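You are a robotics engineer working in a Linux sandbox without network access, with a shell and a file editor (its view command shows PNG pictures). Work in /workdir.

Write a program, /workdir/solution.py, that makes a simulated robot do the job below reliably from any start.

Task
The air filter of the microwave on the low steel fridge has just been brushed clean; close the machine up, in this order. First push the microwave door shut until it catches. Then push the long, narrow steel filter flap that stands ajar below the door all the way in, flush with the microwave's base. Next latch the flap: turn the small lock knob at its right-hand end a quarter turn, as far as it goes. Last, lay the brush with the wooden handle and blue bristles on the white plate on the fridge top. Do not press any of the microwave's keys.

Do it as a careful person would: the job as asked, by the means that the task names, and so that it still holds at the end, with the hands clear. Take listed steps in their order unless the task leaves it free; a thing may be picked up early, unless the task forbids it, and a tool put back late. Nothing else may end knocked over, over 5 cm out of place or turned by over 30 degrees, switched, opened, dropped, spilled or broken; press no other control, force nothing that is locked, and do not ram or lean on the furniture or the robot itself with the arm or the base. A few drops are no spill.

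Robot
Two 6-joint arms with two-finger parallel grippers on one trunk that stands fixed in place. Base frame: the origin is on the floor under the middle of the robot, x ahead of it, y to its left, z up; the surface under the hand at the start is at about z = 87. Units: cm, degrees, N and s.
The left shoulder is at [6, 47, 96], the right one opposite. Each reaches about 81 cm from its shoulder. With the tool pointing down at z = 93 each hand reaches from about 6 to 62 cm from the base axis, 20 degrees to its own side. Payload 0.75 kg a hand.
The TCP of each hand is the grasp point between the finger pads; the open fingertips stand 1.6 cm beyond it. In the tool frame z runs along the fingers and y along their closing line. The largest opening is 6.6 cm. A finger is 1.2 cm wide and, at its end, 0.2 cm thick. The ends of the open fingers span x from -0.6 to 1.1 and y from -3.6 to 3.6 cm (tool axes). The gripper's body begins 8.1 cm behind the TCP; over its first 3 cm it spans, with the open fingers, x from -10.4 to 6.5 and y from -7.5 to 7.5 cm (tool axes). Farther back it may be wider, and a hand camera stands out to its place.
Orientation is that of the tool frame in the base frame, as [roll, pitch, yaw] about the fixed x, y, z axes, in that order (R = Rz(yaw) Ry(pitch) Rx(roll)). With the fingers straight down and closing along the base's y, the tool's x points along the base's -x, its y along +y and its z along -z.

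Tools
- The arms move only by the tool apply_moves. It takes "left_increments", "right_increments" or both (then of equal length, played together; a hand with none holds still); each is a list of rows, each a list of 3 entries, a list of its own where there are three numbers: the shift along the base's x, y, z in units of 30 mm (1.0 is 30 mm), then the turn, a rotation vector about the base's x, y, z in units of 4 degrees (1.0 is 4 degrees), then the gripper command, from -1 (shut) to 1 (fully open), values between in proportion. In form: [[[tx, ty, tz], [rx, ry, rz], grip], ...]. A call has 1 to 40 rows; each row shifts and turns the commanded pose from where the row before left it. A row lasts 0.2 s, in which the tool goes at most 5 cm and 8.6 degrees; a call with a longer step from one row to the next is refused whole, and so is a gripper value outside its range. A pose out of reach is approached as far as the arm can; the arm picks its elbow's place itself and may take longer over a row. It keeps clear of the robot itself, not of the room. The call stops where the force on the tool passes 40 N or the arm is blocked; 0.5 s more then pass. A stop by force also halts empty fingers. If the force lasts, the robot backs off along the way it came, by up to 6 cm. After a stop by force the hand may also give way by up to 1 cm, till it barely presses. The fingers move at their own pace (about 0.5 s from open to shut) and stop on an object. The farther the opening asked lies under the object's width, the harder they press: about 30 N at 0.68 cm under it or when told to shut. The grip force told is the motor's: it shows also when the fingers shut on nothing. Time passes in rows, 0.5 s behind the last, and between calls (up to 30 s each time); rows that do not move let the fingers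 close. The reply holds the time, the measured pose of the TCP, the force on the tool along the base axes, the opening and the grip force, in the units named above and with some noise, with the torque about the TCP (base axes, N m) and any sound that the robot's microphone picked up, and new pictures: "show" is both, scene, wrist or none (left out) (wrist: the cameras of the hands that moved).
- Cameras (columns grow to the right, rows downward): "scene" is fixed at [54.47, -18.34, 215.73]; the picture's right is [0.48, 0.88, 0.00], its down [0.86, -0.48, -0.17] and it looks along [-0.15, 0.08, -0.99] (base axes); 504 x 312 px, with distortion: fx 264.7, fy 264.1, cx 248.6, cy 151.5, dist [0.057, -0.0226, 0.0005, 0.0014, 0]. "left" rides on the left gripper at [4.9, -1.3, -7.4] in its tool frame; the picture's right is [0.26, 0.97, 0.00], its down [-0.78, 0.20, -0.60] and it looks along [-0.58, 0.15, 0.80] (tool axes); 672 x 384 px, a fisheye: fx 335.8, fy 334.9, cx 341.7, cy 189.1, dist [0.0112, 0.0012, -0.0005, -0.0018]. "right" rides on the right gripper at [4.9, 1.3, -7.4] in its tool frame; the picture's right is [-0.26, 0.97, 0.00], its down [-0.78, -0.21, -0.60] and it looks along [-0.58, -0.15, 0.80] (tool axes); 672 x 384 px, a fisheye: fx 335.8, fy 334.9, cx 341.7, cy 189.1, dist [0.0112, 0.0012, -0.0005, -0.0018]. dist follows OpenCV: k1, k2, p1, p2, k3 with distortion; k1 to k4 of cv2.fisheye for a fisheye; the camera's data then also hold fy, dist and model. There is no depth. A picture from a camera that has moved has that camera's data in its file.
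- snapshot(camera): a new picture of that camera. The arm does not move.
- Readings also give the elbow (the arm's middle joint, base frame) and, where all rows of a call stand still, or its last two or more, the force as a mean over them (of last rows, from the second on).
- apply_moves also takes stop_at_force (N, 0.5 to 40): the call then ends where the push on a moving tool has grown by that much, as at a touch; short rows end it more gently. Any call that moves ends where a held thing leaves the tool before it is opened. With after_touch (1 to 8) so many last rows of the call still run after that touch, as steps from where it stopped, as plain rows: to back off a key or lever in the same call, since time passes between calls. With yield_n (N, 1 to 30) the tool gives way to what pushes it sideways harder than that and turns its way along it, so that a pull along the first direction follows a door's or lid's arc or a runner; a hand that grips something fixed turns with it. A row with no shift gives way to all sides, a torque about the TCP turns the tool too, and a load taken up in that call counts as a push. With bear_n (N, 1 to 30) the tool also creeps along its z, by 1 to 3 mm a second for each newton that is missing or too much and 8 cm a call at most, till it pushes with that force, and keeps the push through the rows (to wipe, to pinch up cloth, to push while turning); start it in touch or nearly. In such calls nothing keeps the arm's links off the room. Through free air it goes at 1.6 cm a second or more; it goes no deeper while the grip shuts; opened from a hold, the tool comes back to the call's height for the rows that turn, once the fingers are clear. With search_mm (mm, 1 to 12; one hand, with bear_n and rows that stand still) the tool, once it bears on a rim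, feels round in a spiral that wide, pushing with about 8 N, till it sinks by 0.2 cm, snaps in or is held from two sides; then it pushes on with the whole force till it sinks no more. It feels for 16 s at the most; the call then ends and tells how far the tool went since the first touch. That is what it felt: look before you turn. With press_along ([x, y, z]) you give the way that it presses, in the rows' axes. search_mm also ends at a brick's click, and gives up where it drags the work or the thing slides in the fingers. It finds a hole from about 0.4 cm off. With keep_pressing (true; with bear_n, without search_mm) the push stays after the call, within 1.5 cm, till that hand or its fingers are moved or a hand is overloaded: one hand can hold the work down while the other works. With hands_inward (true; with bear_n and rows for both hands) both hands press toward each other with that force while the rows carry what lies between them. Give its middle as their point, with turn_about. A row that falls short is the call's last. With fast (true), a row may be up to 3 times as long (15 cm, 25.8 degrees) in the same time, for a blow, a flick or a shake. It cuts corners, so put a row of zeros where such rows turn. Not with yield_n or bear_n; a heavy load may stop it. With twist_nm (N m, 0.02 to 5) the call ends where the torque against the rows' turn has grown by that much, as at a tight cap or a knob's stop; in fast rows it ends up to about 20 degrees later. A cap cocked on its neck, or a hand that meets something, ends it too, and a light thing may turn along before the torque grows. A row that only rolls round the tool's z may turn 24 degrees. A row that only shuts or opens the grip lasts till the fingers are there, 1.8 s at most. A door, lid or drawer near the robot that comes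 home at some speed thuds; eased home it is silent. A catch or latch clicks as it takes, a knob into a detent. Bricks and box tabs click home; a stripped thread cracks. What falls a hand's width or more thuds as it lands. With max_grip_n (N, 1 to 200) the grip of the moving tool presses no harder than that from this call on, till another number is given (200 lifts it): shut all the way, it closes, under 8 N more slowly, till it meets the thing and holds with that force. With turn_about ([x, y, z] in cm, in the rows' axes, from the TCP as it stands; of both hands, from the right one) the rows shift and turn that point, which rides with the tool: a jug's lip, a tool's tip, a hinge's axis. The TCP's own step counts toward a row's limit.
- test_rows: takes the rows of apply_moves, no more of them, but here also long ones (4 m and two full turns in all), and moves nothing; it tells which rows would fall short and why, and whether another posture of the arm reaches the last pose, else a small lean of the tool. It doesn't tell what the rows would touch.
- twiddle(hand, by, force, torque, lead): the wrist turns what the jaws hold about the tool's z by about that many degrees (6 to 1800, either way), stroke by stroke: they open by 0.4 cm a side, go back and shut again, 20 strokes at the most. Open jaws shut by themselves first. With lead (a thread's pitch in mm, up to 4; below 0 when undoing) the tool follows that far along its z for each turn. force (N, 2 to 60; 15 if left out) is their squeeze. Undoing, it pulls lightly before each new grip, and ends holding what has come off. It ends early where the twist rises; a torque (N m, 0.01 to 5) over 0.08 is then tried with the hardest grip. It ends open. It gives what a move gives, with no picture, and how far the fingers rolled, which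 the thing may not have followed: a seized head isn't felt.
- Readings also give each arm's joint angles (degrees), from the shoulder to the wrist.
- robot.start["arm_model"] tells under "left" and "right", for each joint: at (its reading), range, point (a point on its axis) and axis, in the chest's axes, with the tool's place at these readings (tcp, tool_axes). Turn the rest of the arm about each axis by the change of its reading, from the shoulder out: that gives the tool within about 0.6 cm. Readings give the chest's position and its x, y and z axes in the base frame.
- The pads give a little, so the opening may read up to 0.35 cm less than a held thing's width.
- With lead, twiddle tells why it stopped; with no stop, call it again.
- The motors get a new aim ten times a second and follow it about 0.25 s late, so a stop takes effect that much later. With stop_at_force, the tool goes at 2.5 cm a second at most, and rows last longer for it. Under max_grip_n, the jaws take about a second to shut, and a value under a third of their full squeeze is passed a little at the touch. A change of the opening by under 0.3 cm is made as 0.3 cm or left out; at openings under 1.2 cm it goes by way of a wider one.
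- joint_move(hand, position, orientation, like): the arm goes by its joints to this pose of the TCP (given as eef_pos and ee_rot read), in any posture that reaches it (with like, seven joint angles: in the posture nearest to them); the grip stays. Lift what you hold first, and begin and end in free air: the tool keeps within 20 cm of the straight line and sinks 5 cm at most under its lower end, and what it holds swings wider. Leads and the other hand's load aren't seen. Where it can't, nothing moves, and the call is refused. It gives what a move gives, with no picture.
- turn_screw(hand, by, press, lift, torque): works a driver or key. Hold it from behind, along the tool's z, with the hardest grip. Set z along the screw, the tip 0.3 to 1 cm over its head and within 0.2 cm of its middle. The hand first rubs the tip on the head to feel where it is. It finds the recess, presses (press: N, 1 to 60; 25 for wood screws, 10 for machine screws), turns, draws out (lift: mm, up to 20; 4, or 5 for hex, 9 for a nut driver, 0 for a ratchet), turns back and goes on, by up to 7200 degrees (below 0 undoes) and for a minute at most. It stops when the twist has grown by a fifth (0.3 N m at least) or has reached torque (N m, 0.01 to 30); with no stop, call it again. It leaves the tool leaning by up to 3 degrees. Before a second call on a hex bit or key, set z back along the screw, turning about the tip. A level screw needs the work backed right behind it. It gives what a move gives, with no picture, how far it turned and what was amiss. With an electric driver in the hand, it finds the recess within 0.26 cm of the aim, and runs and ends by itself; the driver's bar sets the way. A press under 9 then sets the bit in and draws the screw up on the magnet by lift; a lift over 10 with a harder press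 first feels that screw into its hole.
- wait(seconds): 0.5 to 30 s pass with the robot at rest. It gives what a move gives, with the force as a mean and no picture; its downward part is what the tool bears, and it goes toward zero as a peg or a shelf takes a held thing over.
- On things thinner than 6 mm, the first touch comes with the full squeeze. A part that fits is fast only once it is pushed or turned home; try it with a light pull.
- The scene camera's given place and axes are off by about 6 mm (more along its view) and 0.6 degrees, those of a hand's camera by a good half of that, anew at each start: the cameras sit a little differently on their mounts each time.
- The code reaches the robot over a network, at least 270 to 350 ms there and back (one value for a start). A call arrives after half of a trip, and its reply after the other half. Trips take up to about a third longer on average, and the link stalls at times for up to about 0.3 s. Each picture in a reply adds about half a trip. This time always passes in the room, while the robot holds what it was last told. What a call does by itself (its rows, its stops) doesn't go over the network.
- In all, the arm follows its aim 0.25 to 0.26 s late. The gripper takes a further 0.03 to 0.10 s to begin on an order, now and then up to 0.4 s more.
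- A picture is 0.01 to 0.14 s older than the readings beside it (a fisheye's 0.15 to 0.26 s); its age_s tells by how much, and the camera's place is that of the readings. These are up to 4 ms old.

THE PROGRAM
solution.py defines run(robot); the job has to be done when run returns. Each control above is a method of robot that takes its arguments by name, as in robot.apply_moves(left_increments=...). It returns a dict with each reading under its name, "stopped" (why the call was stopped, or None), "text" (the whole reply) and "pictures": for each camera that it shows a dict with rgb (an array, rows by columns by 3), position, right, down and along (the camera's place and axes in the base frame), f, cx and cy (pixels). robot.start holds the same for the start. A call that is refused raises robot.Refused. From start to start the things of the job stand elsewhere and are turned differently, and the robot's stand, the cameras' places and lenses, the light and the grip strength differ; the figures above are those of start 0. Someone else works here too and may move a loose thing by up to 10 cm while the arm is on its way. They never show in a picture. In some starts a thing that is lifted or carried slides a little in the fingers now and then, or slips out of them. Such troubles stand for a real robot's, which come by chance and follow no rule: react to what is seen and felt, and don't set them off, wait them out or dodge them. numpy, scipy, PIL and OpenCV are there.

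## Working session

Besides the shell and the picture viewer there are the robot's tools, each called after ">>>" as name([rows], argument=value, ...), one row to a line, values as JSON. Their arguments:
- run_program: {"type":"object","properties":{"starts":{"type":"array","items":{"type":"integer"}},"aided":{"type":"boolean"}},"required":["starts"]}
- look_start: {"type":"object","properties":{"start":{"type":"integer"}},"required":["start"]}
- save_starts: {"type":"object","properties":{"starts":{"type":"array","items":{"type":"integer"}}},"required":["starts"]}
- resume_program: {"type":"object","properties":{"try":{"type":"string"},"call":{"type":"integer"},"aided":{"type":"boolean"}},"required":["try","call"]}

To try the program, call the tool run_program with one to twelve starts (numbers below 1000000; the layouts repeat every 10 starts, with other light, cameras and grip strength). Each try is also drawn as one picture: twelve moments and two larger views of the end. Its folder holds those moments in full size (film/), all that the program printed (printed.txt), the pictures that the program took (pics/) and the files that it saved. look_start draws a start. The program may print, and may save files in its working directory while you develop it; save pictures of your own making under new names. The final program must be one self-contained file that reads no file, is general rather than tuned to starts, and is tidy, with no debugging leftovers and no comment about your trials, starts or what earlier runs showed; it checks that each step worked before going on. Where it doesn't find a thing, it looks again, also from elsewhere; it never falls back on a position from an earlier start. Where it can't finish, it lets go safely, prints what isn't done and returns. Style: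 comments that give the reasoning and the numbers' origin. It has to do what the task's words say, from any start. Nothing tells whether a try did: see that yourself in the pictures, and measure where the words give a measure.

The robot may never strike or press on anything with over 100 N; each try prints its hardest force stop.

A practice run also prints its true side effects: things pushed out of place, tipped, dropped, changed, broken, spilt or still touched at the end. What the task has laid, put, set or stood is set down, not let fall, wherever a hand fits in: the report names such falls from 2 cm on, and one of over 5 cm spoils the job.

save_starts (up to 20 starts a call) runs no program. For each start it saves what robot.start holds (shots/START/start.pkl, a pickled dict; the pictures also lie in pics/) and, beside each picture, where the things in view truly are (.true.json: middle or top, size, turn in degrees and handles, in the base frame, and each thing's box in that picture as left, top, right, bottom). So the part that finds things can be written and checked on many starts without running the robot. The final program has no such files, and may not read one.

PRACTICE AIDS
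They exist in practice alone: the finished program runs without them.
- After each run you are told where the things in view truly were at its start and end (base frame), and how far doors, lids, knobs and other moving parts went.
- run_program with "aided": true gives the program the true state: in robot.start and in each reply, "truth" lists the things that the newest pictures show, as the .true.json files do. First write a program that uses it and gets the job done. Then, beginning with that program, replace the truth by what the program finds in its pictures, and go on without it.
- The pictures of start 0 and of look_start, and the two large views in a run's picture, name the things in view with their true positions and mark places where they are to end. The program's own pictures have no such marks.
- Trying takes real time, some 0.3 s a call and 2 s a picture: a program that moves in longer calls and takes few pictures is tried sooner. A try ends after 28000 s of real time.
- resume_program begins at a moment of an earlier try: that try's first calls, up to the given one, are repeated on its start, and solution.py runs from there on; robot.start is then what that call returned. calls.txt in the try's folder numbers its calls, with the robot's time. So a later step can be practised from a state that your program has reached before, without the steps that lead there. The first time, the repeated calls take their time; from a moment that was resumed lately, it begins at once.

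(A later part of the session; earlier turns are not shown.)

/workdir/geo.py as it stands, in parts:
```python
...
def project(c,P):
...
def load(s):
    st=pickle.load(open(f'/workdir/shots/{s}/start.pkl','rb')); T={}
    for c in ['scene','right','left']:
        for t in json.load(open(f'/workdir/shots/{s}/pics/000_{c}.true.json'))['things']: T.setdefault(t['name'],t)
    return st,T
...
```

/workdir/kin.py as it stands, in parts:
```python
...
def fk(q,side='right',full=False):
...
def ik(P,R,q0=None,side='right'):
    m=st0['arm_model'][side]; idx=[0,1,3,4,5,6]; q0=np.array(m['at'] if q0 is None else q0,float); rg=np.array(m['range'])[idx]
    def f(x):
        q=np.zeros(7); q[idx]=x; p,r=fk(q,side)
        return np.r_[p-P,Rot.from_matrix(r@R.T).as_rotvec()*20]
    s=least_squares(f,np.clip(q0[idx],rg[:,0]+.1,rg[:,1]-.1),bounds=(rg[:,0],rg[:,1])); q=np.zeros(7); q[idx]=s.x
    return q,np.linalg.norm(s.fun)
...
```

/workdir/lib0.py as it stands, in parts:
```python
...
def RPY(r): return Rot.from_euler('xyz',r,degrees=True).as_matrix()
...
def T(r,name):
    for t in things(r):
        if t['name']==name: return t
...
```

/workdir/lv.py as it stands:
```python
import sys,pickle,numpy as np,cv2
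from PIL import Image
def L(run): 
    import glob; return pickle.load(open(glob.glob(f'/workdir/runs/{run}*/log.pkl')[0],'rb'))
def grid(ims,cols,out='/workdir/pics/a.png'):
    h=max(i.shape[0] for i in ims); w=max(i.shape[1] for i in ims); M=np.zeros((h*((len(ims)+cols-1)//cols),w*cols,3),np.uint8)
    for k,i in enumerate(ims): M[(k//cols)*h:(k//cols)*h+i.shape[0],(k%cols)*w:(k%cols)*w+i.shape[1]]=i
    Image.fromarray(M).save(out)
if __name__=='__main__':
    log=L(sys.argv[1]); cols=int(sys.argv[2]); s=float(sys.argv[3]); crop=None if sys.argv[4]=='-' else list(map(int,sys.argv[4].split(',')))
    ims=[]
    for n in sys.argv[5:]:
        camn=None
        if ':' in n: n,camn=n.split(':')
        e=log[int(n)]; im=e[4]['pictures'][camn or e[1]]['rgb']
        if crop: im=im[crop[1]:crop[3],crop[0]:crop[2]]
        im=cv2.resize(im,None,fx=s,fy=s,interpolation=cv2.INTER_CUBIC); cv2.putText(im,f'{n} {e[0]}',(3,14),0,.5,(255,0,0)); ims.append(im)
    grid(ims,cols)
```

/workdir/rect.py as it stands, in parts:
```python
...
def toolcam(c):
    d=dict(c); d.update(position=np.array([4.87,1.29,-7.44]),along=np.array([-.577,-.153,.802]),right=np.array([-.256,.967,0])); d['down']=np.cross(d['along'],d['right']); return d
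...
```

```bash
cd /workdir; cat > t.py <<'E'
import kin
from kin import *
from lv import L
np.set_printoptions(precision=2,suppress=True,linewidth=170)
kin.st0=load(15)[0]; prev=None
for n,e in enumerate(L('006')):
    r=e[4]; q=np.array(r['right_joint angles']); P,R=fk(q); Pm=np.array(r['right_eef_pos']); Rm=RPY(r['right_ee_rot'])
    qc,_=ik(P+e[2]-Pm,e[3]@Rm.T@R,q); i=[0,1,3,4,5,6]
    if prev is not None and not 52<n<66: print(e[0],'lag',(qc-q)[i],'move',(q-prev)[i],'err',Pm-e[2])
    prev=q
E
python3 t.py | sed 's/  */ /g'
```

```text
w lag [ 0.15 1.8 -1.86 0.09 0.76 0.47] move [-16.2 28.1 7.7 -42. -25. 42.8] err [-0.41 -0.65 0.23]
hold lag [ 0.23 1.53 -1.67 0.48 0.83 0.25] move [ 0. 0.3 -0.2 -0.4 -0.1 0.2] err [-0.28 -0.55 0.21]
hold lag [ 0.26 1.49 -1.54 0.43 0.85 0.32] move [-0.1 0. -0.1 0. 0. 0. ] err [-0.24 -0.51 0.24]
hold lag [ 0.25 1.41 -1.47 0.56 0.82 0.18] move [ 0. 0.1 -0.1 0. 0. 0. ] err [-0.21 -0.47 0.25]
0 1 lag [ 0.08 1.62 -1.87 0.53 0.78 -0.09] move [-0.2 0.1 0. 0. -0.2 0. ] err [-0.4 -0.56 0.18]
0 1 lag [-0.01 1.45 -1.81 0.52 0.66 -0.31] move [-0.4 0.3 -0.4 -0.1 -0.2 0. ] err [-0.43 -0.51 0.11]
0 1 lag [ 0.02 1.51 -1.85 0.49 0.61 -0.36] move [-0.4 0.2 -0.3 -0.2 -0.3 -0.1] err [-0.43 -0.56 0.13]
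0 1 lag [ 0.01 1.4 -1.81 0.42 0.65 -0.33] move [-0.4 0.3 -0.3 -0.1 -0.3 -0.2] err [-0.44 -0.53 0.05]
0 1 lag [-0. 1.34 -1.69 0.42 0.73 -0.33] move [-0.4 0.3 -0.5 0. -0.3 -0.2] err [-0.43 -0.44 0.07]
0 -1 lag [ 0.39 1.05 -1.29 0.65 0.97 -0.21] move [ 0. 0.1 -0.1 -0.1 -0.1 0. ] err [-0.11 -0.41 0.08]
0 -1 lag [ 0.3 0.83 -1. 0.78 1.06 -0.03] move [0.5 0. 0. 0. 0.3 0. ] err [-0.07 -0.19 0.1 ]
0 -1 lag [ 0.35 0.56 -0.76 0.65 1.03 0.15] move [0.3 0. 0.3 0. 0.2 0.2] err [ 0. -0.14 0. ]
0 -1 lag [ 0.36 0.43 -1.09 0.94 1.17 -0.07] move [0.5 0. 0.4 0.1 0.3 0.2] err [-0.05 -0.21 -0.25]
0 -1 lag [ 0.35 0.14 -0.86 0.8 1.12 0.02] move [0.5 0. 0.3 0.1 0.4 0.3] err [-0.01 -0.14 -0.36]
0 -1 lag [ 0.21 -0.06 -0.96 0.83 1.07 -0.14] move [0.5 0. 0.3 0.2 0.4 0.3] err [-0.1 -0.11 -0.55]
0 -1 lag [ 0.21 -0.28 -0.91 0.77 1. -0.02] move [0.4 0. 0.4 0.1 0.3 0.2] err [-0.09 -0.12 -0.69]
0 -1 lag [ 0.26 -0.5 -0.89 0.92 1.04 -0.09] move [ 0.4 -0.1 0.3 0.1 0.3 0.2] err [-0.04 -0.11 -0.81]
0 -1 lag [ 0.38 -0.67 -0.84 0.89 1.09 -0. ] move [0.4 0. 0.2 0. 0.3 0.2] err [ 0.03 -0.15 -0.92]
0 1 lag [-0.06 -0.41 -1.21 0.75 0.78 -0.21] move [0. 0. 0.1 0.1 0. 0. ] err [-0.28 -0.18 -0.91]
0 1 lag [-0.15 -0.2 -1.55 0.68 0.52 -0.57] move [-0.4 -0.1 0. 0. -0.2 0. ] err [-0.4 -0.36 -0.93]
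0 1 lag [ 0.01 0.12 -1.93 0.72 0.72 -0.65] move [-0.6 0. 0. -0.2 -0.4 -0.1] err [-0.42 -0.55 -0.92]
0 1 lag [ 0.04 0.41 -1.93 0.57 0.76 -0.28] move [-0.4 0. -0.3 0. -0.3 -0.5] err [-0.43 -0.57 -0.75]
0 1 lag [-0.2 0.51 -1.96 0.48 0.49 -0.54] move [-0.3 0. -0.2 -0.1 -0.2 0. ] err [-0.56 -0.53 -0.67]
0 1 lag [-0.07 0.8 -1.71 0.42 0.55 -0.23] move [-0.5 0. -0.6 -0.1 -0.3 -0.4] err [-0.44 -0.48 -0.33]
0 1 lag [-0.17 1.02 -1.64 0.34 0.28 -0.17] move [-0.3 0. -0.4 0. 0. -0.3] err [-0.47 -0.48 -0.11]
2 1 lag [-0.12 0.64 -1.69 0.67 0.31 -0.34] move [-0.1 0. -0.2 0.2 0. -0.6] err [-0.42 -0.48 -0.37]
2 1 lag [-0.11 0.35 -1.75 0.74 0.49 -0.37] move [ 0. 0. -0.2 0.4 0. -0.8] err [-0.43 -0.44 -0.63]
2 1 lag [-0.12 -0.02 -1.63 0.51 0.52 -0.2 ] move [ 0. 0. -0.3 0.6 0. -0.8] err [-0.43 -0.4 -0.9 ]
2 1 lag [-0.06 -0.33 -1.48 0.45 0.71 -0.04] move [ 0. 0. -0.3 0.5 0. -0.8] err [-0.38 -0.31 -1.09]
2 1 lag [-0.04 -0.62 -1.57 0.58 0.73 -0.29] move [ 0. -0.1 -0.2 0.4 0.1 -0.4] err [-0.37 -0.33 -1.34]
2 -1 lag [-0.08 -0.29 -1.26 0.13 0.49 0.26] move [ 0. 0. 0. -0.1 0.1 0.1] err [-0.36 -0.31 -0.97]
2 -1 lag [-0.06 0.09 -1.07 0.25 0.43 0.19] move [ 0. 0. -0.1 -0.5 0. 0.8] err [-0.29 -0.25 -0.54]
2 -1 lag [-0.06 0.43 -0.82 0.18 0.3 0.26] move [ 0. 0. 0.1 -0.5 -0.1 0.6] err [-0.23 -0.2 -0.14]
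2 -1 lag [-0.06 0.73 -0.69 0.41 0.25 0.03] move [ 0. 0. 0. -0.5 0. 0.9] err [-0.17 -0.14 0.22]
2 -1 lag [ 0.01 1.11 -0.71 0.42 0.43 0.09] move [-0.1 0. 0.2 -0.5 -0.2 0.7] err [-0.15 -0.13 0.48]
2 -1 lag [ 0.03 1.25 -0.68 0.43 0.39 0.12] move [ 0. 0.2 0.1 -0.4 -0.1 0.6] err [-0.13 -0.14 0.61]
2 -1 lag [-0.02 1.21 -0.61 0.27 0.18 0.18] move [ 0. 0.3 0.2 -0.3 0. 0.6] err [-0.14 -0.16 0.62]
2 -1 lag [ 0.01 1.35 -0.73 0.27 0.2 0.21] move [ 0. 0.3 0.3 -0.5 0. 0.7] err [-0.15 -0.22 0.66]
2 -1 lag [-0. 1.36 -0.86 0.37 0.2 0.03] move [ 0. 0.4 0.3 -0.5 -0.1 0.8] err [-0.18 -0.25 0.61]
2 1 lag [-0.01 0.97 -1.05 0.71 0.29 -0.43] move [ 0. 0. 0. 0. -0.1 -0.2] err [-0.2 -0.27 0.26]
2 1 lag [ 0.03 0.6 -1.17 0.52 0.36 -0.11] move [ 0. 0. 0. 0.5 0. -0.9] err [-0.24 -0.35 -0.14]
2 1 lag [ 0.03 0.24 -1.35 0.57 0.51 -0.23] move [ 0. 0. 0. 0.6 0. -0.7] err [-0.29 -0.38 -0.52]
2 1 lag [ 0.03 -0.1 -1.54 0.57 0.58 -0.36] move [ 0. 0. -0.1 0.5 0.1 -0.6] err [-0.34 -0.44 -0.9 ]
2 1 lag [ 0.03 -0.43 -1.63 0.64 0.65 -0.35] move [ 0. 0. -0.1 0.3 0. -0.6] err [-0.36 -0.45 -1.2 ]
2 1 lag [ 0.01 -0.75 -1.49 0.63 0.66 -0.28] move [ 0. 0. -0.3 0.4 0.1 -0.8] err [-0.33 -0.37 -1.37]
2 1 lag [-0. -1.07 -1.54 0.74 0.64 -0.52] move [ 0. -0.1 -0.2 0.5 0.1 -0.5] err [-0.33 -0.37 -1.62]
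1 1 lag [ 0.16 -0.55 -1.6 0.51 0.62 -0.21] move [ 0.1 -0.1 -0.5 0.4 0.2 -0.4] err [-0.28 -0.52 -1.3 ]
1 1 lag [ 0.27 -0.08 -1.51 0.63 0.86 -0.18] move [ 0.1 0. -0.8 0.2 0.1 -0.3] err [-0.19 -0.46 -0.89]
1 1 lag [ 0.18 0.29 -1.68 0.69 0.75 -0.38] move [ 0.3 0. -0.4 0.2 0.3 -0.1] err [-0.26 -0.51 -0.68]
1 1 lag [ 0.22 0.74 -1.67 0.64 0.79 -0.34] move [ 0.2 0. -0.6 0.2 0.2 -0.1] err [-0.24 -0.52 -0.33]
1 1 lag [ 0.24 1.1 -1.65 0.6 0.7 -0.22] move [ 0.2 0. -0.6 0.3 0.3 -0.4] err [-0.22 -0.56 -0.03]
1 -1 lag [ 0.02 0.69 -0.97 0.31 0.48 -0. ] move [ 0. 0. -0.1 0. 0. 0. ] err [-0.21 -0.24 -0.01]
1 1 lag [ 0.24 1.25 -1.64 0.56 0.77 -0.19] move [ 0.3 0.2 -0.5 0.3 0.2 -0.2] err [-0.25 -0.54 0.05]
1 1 lag [ 0.28 1.3 -1.68 0.57 0.81 -0.15] move [ 0.2 0.4 -0.6 0.2 0.2 -0.2] err [-0.23 -0.57 0.07]
away lag [ 0.26 -0.77 -0.91 0.76 0.8 -0.4 ] move [ 4.3 -3.3 -0.1 4.9 4.7 -4.3] err [ 0.05 -0.14 -0.99]
dither lag [-0.02 -0.5 -1.22 0.4 0.49 -0.11] move [ 0.3 -0.2 0.3 0.3 0.3 -0.3] err [-0.2 -0.26 -1.02]
away lag [ 0.19 0.87 -0.44 0.13 0.56 0.43] move [ 4.4 0. 4.1 -1.9 1.8 8.1] err [ 0. -0.12 0.33]
dither lag [-0.05 0.89 -1.08 0.37 0.45 0.02] move [ 0.3 0. 0.7 -0.2 0.2 0.4] err [-0.2 -0.3 0.07]
```

```bash
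cd /workdir; cat > mount.py <<'E'
from rect import *
from lv import grid
from scipy.optimize import least_squares
from scipy.ndimage import map_coordinates
np.set_printoptions(precision=2,suppress=True,linewidth=170)
def sdf(rgb):
    v=cv2.GaussianBlur(rgb.max(2),(0,0),1.0); thr=.6*np.median(v[20:140,200:430]); d=(v<thr).astype(np.uint8)
    return cv2.distanceTransform(1-d,cv2.DIST_L2,5)-cv2.distanceTransform(d,cv2.DIST_L2,5)
def outline(p):
    # p: inner top slope, lower edge slope, outer taper, tip thickness, half gap
    s1,s2,s3,t,g=p; L=[]
    for side in(-1,1):
        lo=np.array([.86,side*g,1.6]); hi=np.array([-.17,side*g,1.6]); out=lo+[0,side*t,0]
        L+=[np.linspace(lo,hi,8)[1:-1],np.linspace(hi,hi+[-3*s1,0,-3],12)[1:],np.linspace(out,out+[3*s2,3*side*s3,-3],12)[1:]]
    return np.vstack(L)
def res(c,D,m,p):
    uv=project(c,outline(p)-m); return map_coordinates(D,[uv[:,1],uv[:,0]],order=1,mode='nearest')
if __name__=='__main__':
    cs=[toolcam(load(s)[0]['pictures']['right']) for s in range(20)]; Ds=[sdf(c['rgb']) for c in cs]
    p=np.array([.19,.29,.4,.2,3.3]); ms=[]
    for c,D in zip(cs,Ds):
        G=np.array(np.meshgrid(*[np.arange(-.9,.91,.15)]*3)).reshape(3,-1).T
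        m=min(G,key=lambda m:np.minimum(np.abs(res(c,D,m,p)),6).sum()); ms.append(least_squares(lambda m:res(c,D,m,p),m,loss='cauchy',f_scale=1.5).x)
    def f(x):
        q=np.r_[x[0],.29,x[1],x[2],3.3]; return np.concatenate([res(c,D,x[3+3*i:6+3*i],q) for i,(c,D) in enumerate(zip(cs,Ds))])
    s=least_squares(f,np.r_[.19,.4,.2,np.ravel(ms)],loss='cauchy',f_scale=1.); M=s.x[3:].reshape(-1,3); print(s.x[:3]); print(M.T,M.mean(0),M.std(0)); r=s.fun.reshape(20,-1); print(np.median(r,0)); print(np.median(abs(r),1))
    p=np.r_[s.x[0],.29,s.x[1:3],3.3]; ims=[]
    for i in(0,3,4,7,9,13):
        im=cv2.resize(cs[i]['rgb'],None,fx=2,fy=2)
        for u,v in project(cs[i],outline(p)-M[i]): cv2.circle(im,(int(u*2+1),int(v*2+1)),1,(255,0,0),-1)
        ims.append(im[130:480,320:1120])
    grid(ims,2)
E
python3 mount.py
```

```text
[0.15 0.19 0.45]
[[ 0.14  0.25  0.38 -0.07 -0.12 -0.    0.09 -0.66  0.29  0.4   0.24  0.28 -0.13  0.41 -0.    0.18  0.03  0.19 -0.4  -0.34]
 [ 0.25 -0.42  0.04 -0.01 -0.08 -0.15 -0.21 -0.1   0.14 -0.05  0.27 -0.38 -0.05 -0.26  0.26 -0.27  0.28 -0.26  0.04 -0.03]
 [ 0.16  0.14  0.13  0.13  0.13  0.88  0.07  0.78 -0.76 -0.09  0.07 -0.09  0.55 -0.62  0.09  0.9   0.34 -0.27  0.02  0.4 ]] [ 0.06 -0.05  0.15] [0.28 0.21 0.42]
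[-0.13 -0.31 -0.23 -0.01 -0.08  0.54  2.31  2.09  1.82  1.36  1.11  0.44 -0.69 -1.82 -2.35 -2.72 -2.65 -0.04 -0.09 -0.25 -0.39  0.32  0.71  1.31  1.64  2.35  2.29  2.79
 -0.08 -1.07 -0.42 -0.77 -0.8  -0.68  0.4   0.17  0.31  0.62 -0.63  0.32  0.    0.39  0.6   2.52  3.03  0.13  0.01  0.04 -0.42 -0.13 -0.22 -0.45 -0.5  -0.33 -0.35 -0.36]
[1.72 1.34 1.08 1.26 1.21 3.   1.06 1.56 1.06 0.78 1.45 1.31 0.97 1.16 1.27 1.65 1.67 1.25 1.3  1.36]
```

View /workdir/pics/a.png

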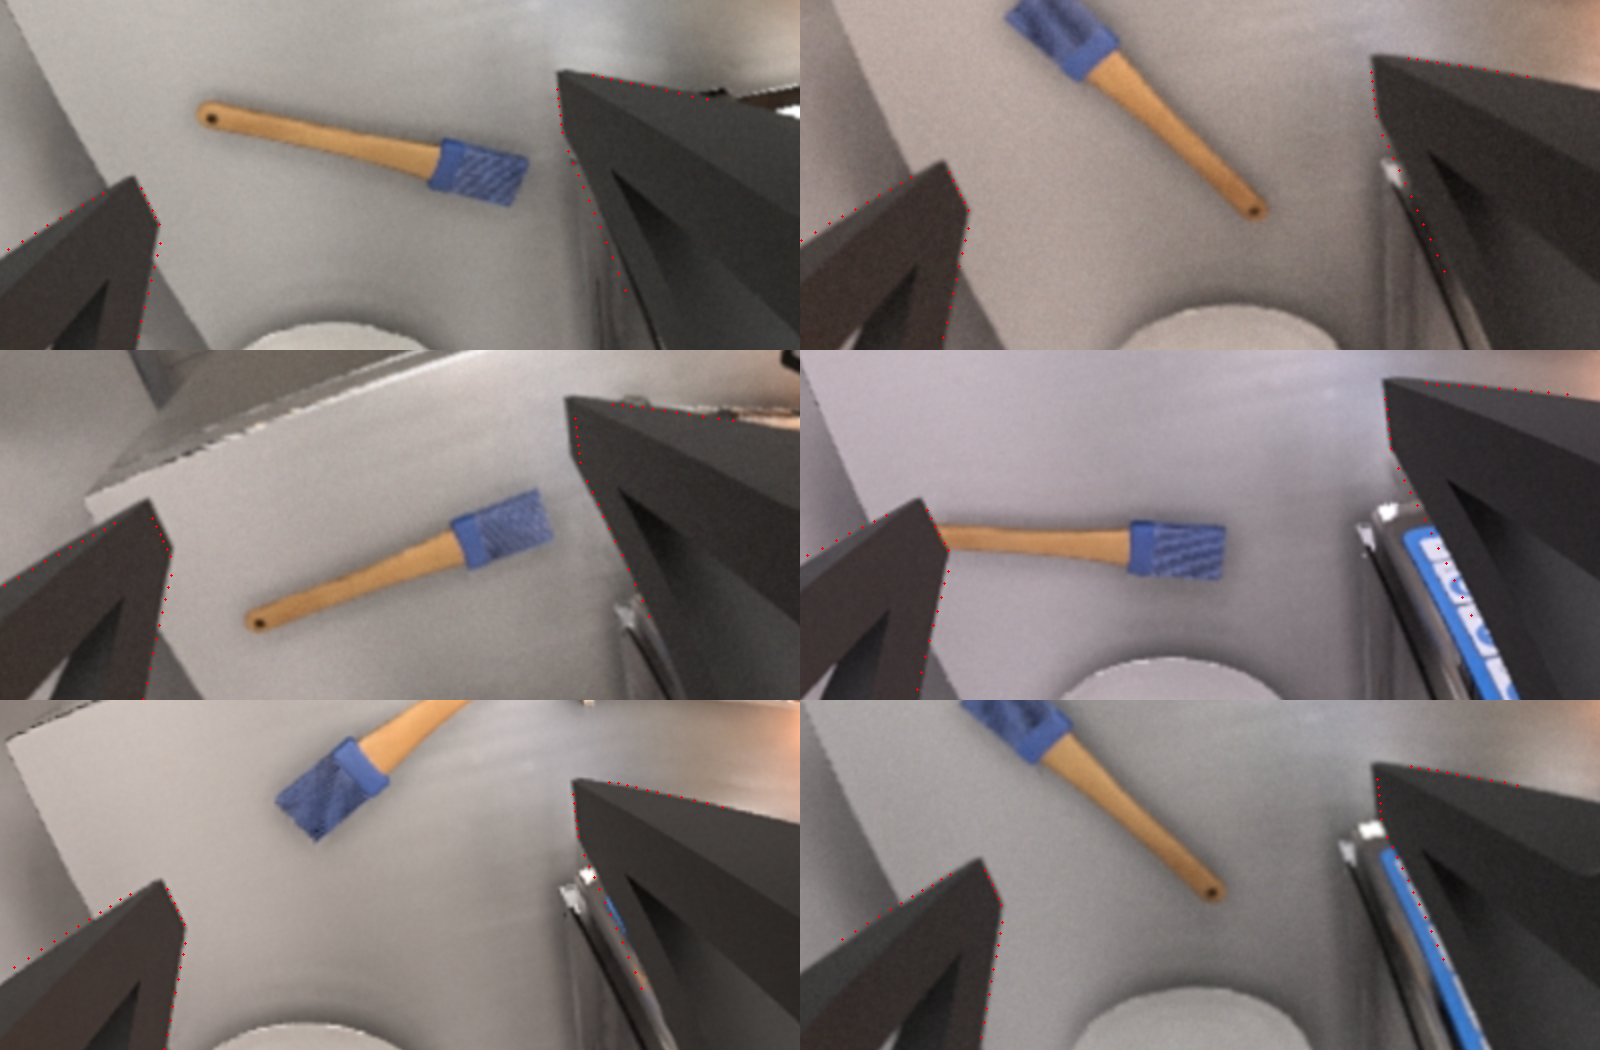

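```bash
cd /workdir && ls -la && cat geo.py kin.py lib0.py
```

```text
total 9928
drwxr-xr-x  6 agent agent     4096 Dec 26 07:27 .
drwxr-xr-x 22 root  root      4096 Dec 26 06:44 ..
-rw-r--r--  1 agent agent     1358 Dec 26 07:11 cal1.py
-rw-r--r--  1 agent agent 10070393 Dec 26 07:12 cams.pkl
-rw-r--r--  1 agent agent      708 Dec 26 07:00 e1.py
-rw-r--r--  1 agent agent     1742 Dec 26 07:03 e2.py
-rw-r--r--  1 agent agent     1533 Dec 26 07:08 e3.py
-rw-r--r--  1 agent agent      495 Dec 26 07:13 e4.py
-rw-r--r--  1 agent agent      681 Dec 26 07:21 e5.py
-rw-r--r--  1 agent agent     1801 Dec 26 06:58 geo.py
-rw-r--r--  1 agent agent     1790 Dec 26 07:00 kin.py
-rw-r--r--  1 agent agent     3879 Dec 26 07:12 kp.py
-rw-r--r--  1 agent agent     2195 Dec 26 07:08 lib0.py
-rw-r--r--  1 agent agent     1017 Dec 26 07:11 lv.py
-rw-r--r--  1 agent agent      764 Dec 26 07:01 mont.py
-rw-r--r--  1 agent agent     1979 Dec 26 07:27 mount.py
drwxr-xr-x  2 agent agent     4096 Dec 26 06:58 pics
-rw-r--r--  1 agent agent     1387 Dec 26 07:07 rect.py
drwxr-xr-x  7 agent agent     4096 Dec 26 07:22 runs
drwxr-xr-x 22 agent agent     4096 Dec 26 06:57 shots
-rw-r--r--  1 agent agent     2876 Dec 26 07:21 solution.py
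drwxr-xr-x  3 agent agent     4096 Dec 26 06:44 start0
-rw-r--r--  1 agent agent      753 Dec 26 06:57 summ.py
-rw-r--r--  1 agent agent      456 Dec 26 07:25 t.py
import numpy as np, cv2, pickle, json
from scipy.spatial.transform import Rotation as Rot
def Rcam(c): return np.array([c['right'],c['down'],c['along']],float)
def project(c,P):
    P=np.atleast_2d(np.asarray(P,float)); q=(P-np.array(c['position']))@Rcam(c).T
    d=np.array(c.get('dist',[0]*5),float)
    if c.get('model')=='fisheye':
        r=np.hypot(q[:,0],q[:,1]); th=np.arctan2(r,q[:,2])
        td=th*(1+d[0]*th**2+d[1]*th**4+d[2]*th**6+d[3]*th**8)
        x=q[:,0]/np.maximum(r,1e-9)*td; y=q[:,1]/np.maximum(r,1e-9)*td
    else:
        a=q[:,0]/q[:,2]; b=q[:,1]/q[:,2]; r2=a*a+b*b
        k=1+d[0]*r2+d[1]*r2**2+d[4]*r2**3
        x=a*k+2*d[2]*a*b+d[3]*(r2+2*a*a); y=b*k+d[2]*(r2+2*b*b)+2*d[3]*a*b
    return np.c_[x*c['f']+c['cx'],y*c.get('fy',c['f'])+c['cy']]
def rays(c,uv):
    uv=np.atleast_2d(np.asarray(uv,float)); K=np.array([[c['f'],0,c['cx']],[0,c.get('fy',c['f']),c['cy']],[0,0,1]])
    d=np.array(c['dist'],float)
    if c.get('model')=='fisheye':
        x=(uv[:,0]-c['cx'])/c['f']; y=(uv[:,1]-c['cy'])/c['fy']; td=np.hypot(x,y); th=td.copy()
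        for _ in range(8): th=td/(1+d[0]*th**2+d[1]*th**4+d[2]*th**6+d[3]*th**8)
        s=np.sin(th)/np.maximum(td,1e-9); v=np.c_[x*s,y*s,np.cos(th)]
    else:
        n=cv2.undistortPoints(uv.reshape(-1,1,2),K,d).reshape(-1,2); v=np.c_[n,np.ones(len(n))]; v/=np.linalg.norm(v,axis=1)[:,None]
    return v@Rcam(c)
def onz(c,uv,z):
    r=rays(c,uv); p=np.array(c['position']); return p+r*((z-p[2])/r[:,2])[:,None]
def load(s):
    st=pickle.load(open(f'/workdir/shots/{s}/start.pkl','rb')); T={}
    for c in ['scene','right','left']:
        for t in json.load(open(f'/workdir/shots/{s}/pics/000_{c}.true.json'))['things']: T.setdefault(t['name'],t)
    return st,T
def RPY(r): return Rot.from_euler('xyz',r,degrees=True).as_matrix()
from geo import *
from scipy.optimize import least_squares
st0,_=load(0)
def fk(q,side='right',full=False):
    m=st0['arm_model'][side]; T=np.eye(4); pts=[]
    for i in range(7):
        p=np.array(m['point'][i]); pts.append((T@np.r_[p,1])[:3]+[0,0,96])
        if i==2: continue
        a=np.array(m['axis'][i]); a=a/np.linalg.norm(a)
        R=Rot.from_rotvec(a*np.radians(q[i]-m['at'][i])).as_matrix()
        M=np.eye(4); M[:3,:3]=R; M[:3,3]=p-R@p; T=T@M
    P=(T@np.r_[m['tcp'],1])[:3]+[0,0,96]; R=T[:3,:3]@np.array(m['tool_axes']).T
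    return (P,R,np.array(pts)) if full else (P,R)
def ik(P,R,q0=None,side='right'):
    m=st0['arm_model'][side]; idx=[0,1,3,4,5,6]; q0=np.array(m['at'] if q0 is None else q0,float); rg=np.array(m['range'])[idx]
    def f(x):
        q=np.zeros(7); q[idx]=x; p,r=fk(q,side)
        return np.r_[p-P,Rot.from_matrix(r@R.T).as_rotvec()*20]
    s=least_squares(f,np.clip(q0[idx],rg[:,0]+.1,rg[:,1]-.1),bounds=(rg[:,0],rg[:,1])); q=np.zeros(7); q[idx]=s.x
    return q,np.linalg.norm(s.fun)
def aim(pitch,yaw=0,roll=0):
    "tool z pitched below level by pitch, heading yaw, hand camera underneath"
    R0=np.array([[0,0,-1],[0,1,0],[1,0,0]],float).T
    return Rot.from_euler('z',yaw,degrees=True).as_matrix()@Rot.from_euler('y',pitch,degrees=True).as_matrix()@R0@Rot.from_euler('z',roll,degrees=True).as_matrix()
if __name__=='__main__':
    np.set_printoptions(precision=1,suppress=True,linewidth=150)
    print(aim(90))
    for kx,ky in[(45.8,-11),(55.8,-11),(50.8,-16)]:
      for al in(35,50):
        q=None
        for phi in(-30,0,20,40,60):
            R=Rot.from_euler('x',phi,degrees=True).as_matrix()@aim(al); P=np.array([kx,ky,88.6])-R[:,2]*1.1
            q,e=ik(P,R,q); print(kx,ky,al,phi,q,round(e,2),fk(q,full=True)[2][[3,5]].ravel())
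import numpy as np, cv2, pickle, time
from scipy.spatial.transform import Rotation as Rot
np.set_printoptions(precision=2,suppress=True,linewidth=170)
def RPY(r): return Rot.from_euler('xyz',r,degrees=True).as_matrix()
def rot(ax,a): return Rot.from_euler(ax,a,degrees=True).as_matrix()
def aim(pitch,yaw=0,roll=0):
    R0=np.array([[0,0,-1],[0,1,0],[1,0,0]],float).T
    return rot('z',yaw)@rot('y',pitch)@R0@rot('z',roll)
LOG=[]
class Arm:
    def __init__(s,robot,side):
        s.robot=robot; s.side=side; s.r=robot.start; s.P=s.pos.copy(); s.R=s.ori.copy(); s.grip=1.0
    @property
    def pos(s): return np.array(s.r[s.side+'_eef_pos'])
    @property
    def ori(s): return RPY(s.r[s.side+'_ee_rot'])
    @property
    def force(s): return np.array(s.r[s.side+'_force'])
    def go(s,P=None,R=None,grip=None,step=3.0,turn=7.0,hold=0,tag='',**kw):
        P=s.P if P is None else np.array(P,float); R=s.R if R is None else R
        if grip is not None: s.grip=grip
        d=P-s.P; w=Rot.from_matrix(R@s.R.T).as_rotvec(degrees=True)
        n=int(max(1,np.ceil(np.linalg.norm(d)/step),np.ceil(np.linalg.norm(w)/turn)))
        rows=[[list(d/n/3),list(w/n/4),s.grip]]*n+[[[0,0,0],[0,0,0],s.grip]]*hold
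        s.r=s.robot.apply_moves(**{s.side+'_increments':rows},**kw)
        s.P=P; s.R=R
        if s.r['stopped'] and 'measured one' in s.r['stopped']: s.P=s.pos.copy(); s.R=s.ori.copy()
        s.report(tag); return s.r
    def report(s,tag):
        r=s.r; LOG.append((tag,s.side,s.P.copy(),s.R.copy(),r))
        print(len(LOG)-1,tag,'t',r['time_s'],'cmd',s.P,'err',s.pos-s.P,Rot.from_matrix(s.ori@s.R.T).as_rotvec(degrees=True),'F',s.force,'T',r[s.side+'_torque'],'w',r[s.side+'_grip_width'],r[s.side+'_finger_force'],'STOP '+r['stopped'][:70] if r['stopped'] else '',r.get('heard',''),[(t['name'][-4:],t['now']) for t in things(r) if 'now' in t and ('key' not in t['name'] or t['now']>.01)])
def things(r):
    t=r.get('truth',[])
    return t['things'] if isinstance(t,dict) else t
def T(r,name):
    for t in things(r):
        if t['name']==name: return t
def dump(): pickle.dump(LOG,open('log.pkl','wb'))
def tipgo(a,tip,R,**kw): return a.go(np.array(tip)-R@[.5,0,1.5],R,**kw)
```

```bash
cd /workdir && cat kp.py mount.py rect.py lv.py cal1.py
```

```text
from cal1 import *
# keypad frame: x into the machine from the key faces, y left from the knob axis, z up from the fridge top
ROWS=[12.0,15.53,19.06,22.59,26.12]
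KEYS=[(y,z,2.03,3.28,'digit') for z in ROWS for y in(1.3,3.55)]+[(2.425,9.2,4.28,1.8,'plain'),(5.8,9.2,2.03,1.8,'plain'),(5.8,15.1,2.03,3.05,'plain'),(5.8,17.9,2.03,2.25,'plain')]+[(5.8,z,2.03,1.8,'plain') for z in(20.7,22.73,24.77,26.8)]
S=16
def template():
    k=4*S; im=np.zeros((int(24*k),int(10*k)),np.uint8)
    px=lambda y,z:(int(round((8.5-y)*k+1.5)),int(round((30-z)*k+1.5)))
    for y,z,w,h,kind in KEYS:
        cv2.rectangle(im,px(y+w/2,z+h/2),px(y-w/2,z-h/2),255,-1)
        if kind=='digit': cv2.circle(im,px(y,z+.45),int(.84*k),40,-1); cv2.ellipse(im,px(y,z+.45),(int(.3*k),int(.45*k)),0,0,360,190,-1)
    return cv2.GaussianBlur(cv2.resize(im,None,fx=.25,fy=.25,interpolation=cv2.INTER_AREA).astype(np.float32),(0,0),1.0)
TPL=template()
def flat(c,O,chan=0):
    v,u=np.mgrid[:24*S,:10*S]; P=np.stack([0*u,8.5-u/S,30-v/S],-1).reshape(-1,3)+O
    p=project(c,P).reshape(24*S,10*S,2).astype(np.float32)
    return cv2.remap(c['rgb'].astype(np.float32),p[...,0],p[...,1],cv2.INTER_LINEAR)
def match(c,O,reach):
    im=flat(c,O); red=np.pad(im[...,0],S,mode='edge'); dark=np.pad(im.max(2)<60,S); out=[]; m=int(reach*S)
    for y,z,w,h,kind in KEYS:
        u0,u1=int(round((8.5-y-w/2-.2)*S)),int(round((8.5-y+w/2+.2)*S))+1; v0,v1=int(round((30-z-h/2-.2)*S)),int(round((30-z+h/2+.2)*S))+1
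        r=cv2.matchTemplate(red[v0-m+S:v1+m+S,u0-m+S:u1+m+S],TPL[v0:v1,u0:u1],cv2.TM_CCOEFF_NORMED)
        j,i=np.unravel_index(r.argmax(),r.shape)
        if r[j,i]<.6 or not(0<i<2*m and 0<j<2*m) or dark[v0+j-m+S:v1+j-m+S,u0+i-m+S:u1+i-m+S].mean()>.04: continue
        du=i-m+(r[j,i-1]-r[j,i+1])/(2*(r[j,i-1]-2*r[j,i]+r[j,i+1])); dv=j-m+(r[j-1,i]-r[j+1,i])/(2*(r[j-1,i]-2*r[j,i]+r[j+1,i]))
        out.append((O+[0,y,z],project(c,O+[0,y-du/S,z-dv/S])[0],r[j,i],(y,z,-du/S,-dv/S)))
    return out
def fit(c0,O,x0,w=.1):
    x=np.array(x0,float)
    for reach in(.9,.6,.3,.3):
        m=match(moved(c0,x),O,reach)
        if len(m)<3: return None
        P=np.array([a[0] for a in m]); uv=np.array([a[1] for a in m])
        s=least_squares(lambda x:np.r_[(project(moved(c0,x),P)-uv).ravel(),x[:3]*w,np.degrees(x[3:])*w/3],x,loss='soft_l1',f_scale=.5); x=s.x
    J=s.jac; cov=np.linalg.inv(J.T@J)*.25**2
    return x,len(m),np.sqrt(np.mean(s.fun[:-6]**2)),cov,m
if __name__=='__main__':
    res={}; OUT={}
    for run,O,x0 in[('002',[53.9,-11,87],[1.49,-.74,-1.24,.048,-.037,-.047]),('004',[53.9,-11,87],[1.49,-.74,-1.24,.048,-.037,-.047]),('003',[48.9,-11,87],None)]:
        O=np.array(O)
        for n,e in enumerate(L(run)):
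            if 'right' not in e[4]['pictures']: continue
            c=e[4]['pictures']['right']; best=None
            tip=np.array(e[4]['right_eef_pos'])+RPY(e[4]['right_ee_rot'])@[.5,0,1.5]
            starts=[x0] if x0 is not None else []
            rng=np.random.default_rng(0)
            for k in range(25):
                w=np.radians(rng.normal(size=3)*2.5); starts.append(np.r_[rng.normal(size=3)*.5+np.cross(w,np.array(c['position'])-tip),w])
            for s in starts:
                r=fit(c,O,s)
                if r and r[2]<1 and(best is None or r[1]>best[1]): best=r
                if best and best[1]>=12: break
            if best:
                x=best[0]; t=np.array(c['position'])+x[:3]+Rot.from_rotvec(x[3:]).apply(tip-c['position'])
                print(run,n,e[0],'n',best[1],'rms %.2f'%best[2],'tip err',t-tip,'rot',np.degrees(x[3:]),'sd',np.degrees(np.sqrt(np.diag(best[3])[3:])))
                OUT[run,n]=moved(c,x)
                if best[1]>8:
                    for a in best[4]: res.setdefault(a[3][:2],[]).append(a[3][2:]+(a[2],))
    for k,v in res.items(): print(k,len(v),np.round(np.mean(v,0),3))
    pickle.dump(OUT,open('cams.pkl','wb'))
from rect import *
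from lv import grid
from scipy.optimize import least_squares
from scipy.ndimage import map_coordinates
np.set_printoptions(precision=2,suppress=True,linewidth=170)
def sdf(rgb):
    v=cv2.GaussianBlur(rgb.max(2),(0,0),1.0); thr=.6*np.median(v[20:140,200:430]); d=(v<thr).astype(np.uint8)
    return cv2.distanceTransform(1-d,cv2.DIST_L2,5)-cv2.distanceTransform(d,cv2.DIST_L2,5)
def outline(p):
    # p: inner top slope, lower edge slope, outer taper, tip thickness, half gap
    s1,s2,s3,t,g=p; L=[]
    for side in(-1,1):
        lo=np.array([.86,side*g,1.6]); hi=np.array([-.17,side*g,1.6]); out=lo+[0,side*t,0]
        L+=[np.linspace(lo,hi,8)[1:-1],np.linspace(hi,hi+[-3*s1,0,-3],12)[1:],np.linspace(out,out+[3*s2,3*side*s3,-3],12)[1:]]
    return np.vstack(L)
def res(c,D,m,p):
    uv=project(c,outline(p)-m); return map_coordinates(D,[uv[:,1],uv[:,0]],order=1,mode='nearest')
if __name__=='__main__':
    cs=[toolcam(load(s)[0]['pictures']['right']) for s in range(20)]; Ds=[sdf(c['rgb']) for c in cs]
    p=np.array([.19,.29,.4,.2,3.3]); ms=[]
    for c,D in zip(cs,Ds):
        G=np.array(np.meshgrid(*[np.arange(-.9,.91,.15)]*3)).reshape(3,-1).T
        m=min(G,key=lambda m:np.minimum(np.abs(res(c,D,m,p)),6).sum()); ms.append(least_squares(lambda m:res(c,D,m,p),m,loss='cauchy',f_scale=1.5).x)
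    def f(x):
        q=np.r_[x[0],.29,x[1],x[2],3.3]; return np.concatenate([res(c,D,x[3+3*i:6+3*i],q) for i,(c,D) in enumerate(zip(cs,Ds))])
    s=least_squares(f,np.r_[.19,.4,.2,np.ravel(ms)],loss='cauchy',f_scale=1.); M=s.x[3:].reshape(-1,3); print(s.x[:3]); print(M.T,M.mean(0),M.std(0)); r=s.fun.reshape(20,-1); print(np.median(r,0)); print(np.median(abs(r),1))
    p=np.r_[s.x[0],.29,s.x[1:3],3.3]; ims=[]
    for i in(0,3,4,7,9,13):
        im=cv2.resize(cs[i]['rgb'],None,fx=2,fy=2)
        for u,v in project(cs[i],outline(p)-M[i]): cv2.circle(im,(int(u*2+1),int(v*2+1)),1,(255,0,0),-1)
        ims.append(im[130:480,320:1120])
    grid(ims,2)
from geo import *
from PIL import Image
def cam(run,n,side='right'):
    c=json.load(open(f'{run}/pics/{n:03d}_{side}.json')); c['rgb']=np.array(Image.open(f'{run}/pics/{n:03d}_{side}.png').convert('RGB')); return c
def toolcam(c):
    d=dict(c); d.update(position=np.array([4.87,1.29,-7.44]),along=np.array([-.577,-.153,.802]),right=np.array([-.256,.967,0])); d['down']=np.cross(d['along'],d['right']); return d
def warp(c,O,U,V,ur,vr,s,grid=1.0):
    u=np.arange(ur[0]*s,ur[1]*s)/s; v=np.arange(vr[0]*s,vr[1]*s)/s; uu,vv=np.meshgrid(u,v)
    P=np.array(O)+uu[...,None]*np.array(U)+vv[...,None]*np.array(V)
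    p=project(c,P.reshape(-1,3)).reshape(*uu.shape,2).astype(np.float32)
    im=cv2.remap(c['rgb'],p[...,0],p[...,1],cv2.INTER_CUBIC)
    if grid:
        for a in np.arange(np.ceil(ur[0]),ur[1],grid):
            x=int(round((a-ur[0])*s)); im[::4,x]=(255,0,0); cv2.putText(im,'%g'%a,(x+2,12),0,.4,(255,255,0))
        for a in np.arange(np.ceil(vr[0]),vr[1],grid):
            y=int(round((a-vr[0])*s)); im[y,::4]=(255,0,0); cv2.putText(im,'%g'%a,(2,y+12),0,.4,(255,255,0))
    return im
if __name__=='__main__':
    c=toolcam(cam('runs/002_start5',4)); c['rgb']=(255*(c['rgb']/255.)**.55).astype(np.uint8)
    a=warp(c,[0,-3.3,0],[1,0,0],[0,0,-1],(-5,5),(-3,8),60); b=warp(c,[0,3.3,0],[1,0,0],[0,0,-1],(-5,5),(-3,8),60)
    Image.fromarray(np.hstack([a,b])).save('pics/a.png')
import sys,pickle,numpy as np,cv2
from PIL import Image
def L(run): 
    import glob; return pickle.load(open(glob.glob(f'/workdir/runs/{run}*/log.pkl')[0],'rb'))
def grid(ims,cols,out='/workdir/pics/a.png'):
    h=max(i.shape[0] for i in ims); w=max(i.shape[1] for i in ims); M=np.zeros((h*((len(ims)+cols-1)//cols),w*cols,3),np.uint8)
    for k,i in enumerate(ims): M[(k//cols)*h:(k//cols)*h+i.shape[0],(k%cols)*w:(k%cols)*w+i.shape[1]]=i
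    Image.fromarray(M).save(out)
if __name__=='__main__':
    log=L(sys.argv[1]); cols=int(sys.argv[2]); s=float(sys.argv[3]); crop=None if sys.argv[4]=='-' else list(map(int,sys.argv[4].split(',')))
    ims=[]
    for n in sys.argv[5:]:
        camn=None
        if ':' in n: n,camn=n.split(':')
        e=log[int(n)]; im=e[4]['pictures'][camn or e[1]]['rgb']
        if crop: im=im[crop[1]:crop[3],crop[0]:crop[2]]
        im=cv2.resize(im,None,fx=s,fy=s,interpolation=cv2.INTER_CUBIC); cv2.putText(im,f'{n} {e[0]}',(3,14),0,.5,(255,0,0)); ims.append(im)
    grid(ims,cols)
from rect import *
from lv import *
from scipy.optimize import least_squares
np.set_printoptions(precision=2,suppress=True,linewidth=170)
def moved(c,x):
    d=dict(c); R=Rot.from_rotvec(x[3:6]).as_matrix(); d['position']=np.array(c['position'])+x[:3]
    for k in('right','down','along'): d[k]=R@np.array(c[k])
    return d
def pnp(c,P,uv):
    s=least_squares(lambda x:(project(moved(c,x),P)-uv).ravel(),np.zeros(6)); print(s.x[:3],np.degrees(s.x[3:]),np.sqrt(np.mean(s.fun**2))); return moved(c,s.x)
if __name__=='__main__':
    log=L('004'); keys={}
    for r in ['002','003','004']:
        lg=L(r)
        for e in lg:
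            for t in e[4]['truth']:
                if 'key' in t['name']: keys.setdefault(t['name'],[]).append(np.array(t['centre'])-[0 if r!='003' else -5,0,0])
    for k,v in keys.items(): print(k,np.mean(v,0))
    c=log[15][4]['pictures']['right']
    uv=np.array([(497,258),(561,243),(521,353),(583,338),(540,433),(597,420),(637,310),(650,380),(508,178)])/1.3
    P=np.array([(53.9,y,z) for y,z in[(-9.7,99),(-7.45,99),(-9.7,102.5),(-7.45,102.5),(-9.7,106.1),(-7.45,106.1),(-5.2,102.1),(-5.2,104.9),(-8.6,96.2)]])
    c2=pnp(c,P,uv)
    a=warp(c2,[53.9,0,0],[0,-1,0],[0,0,-1],(1,14),(-112,-86),36)
    grid([a],1)
    grid([cv2.resize(log[i][4]['pictures']['right']['rgb'],None,fx=1.3,fy=1.3) for i in(0,16,17)],1,'pics/b.png')
```

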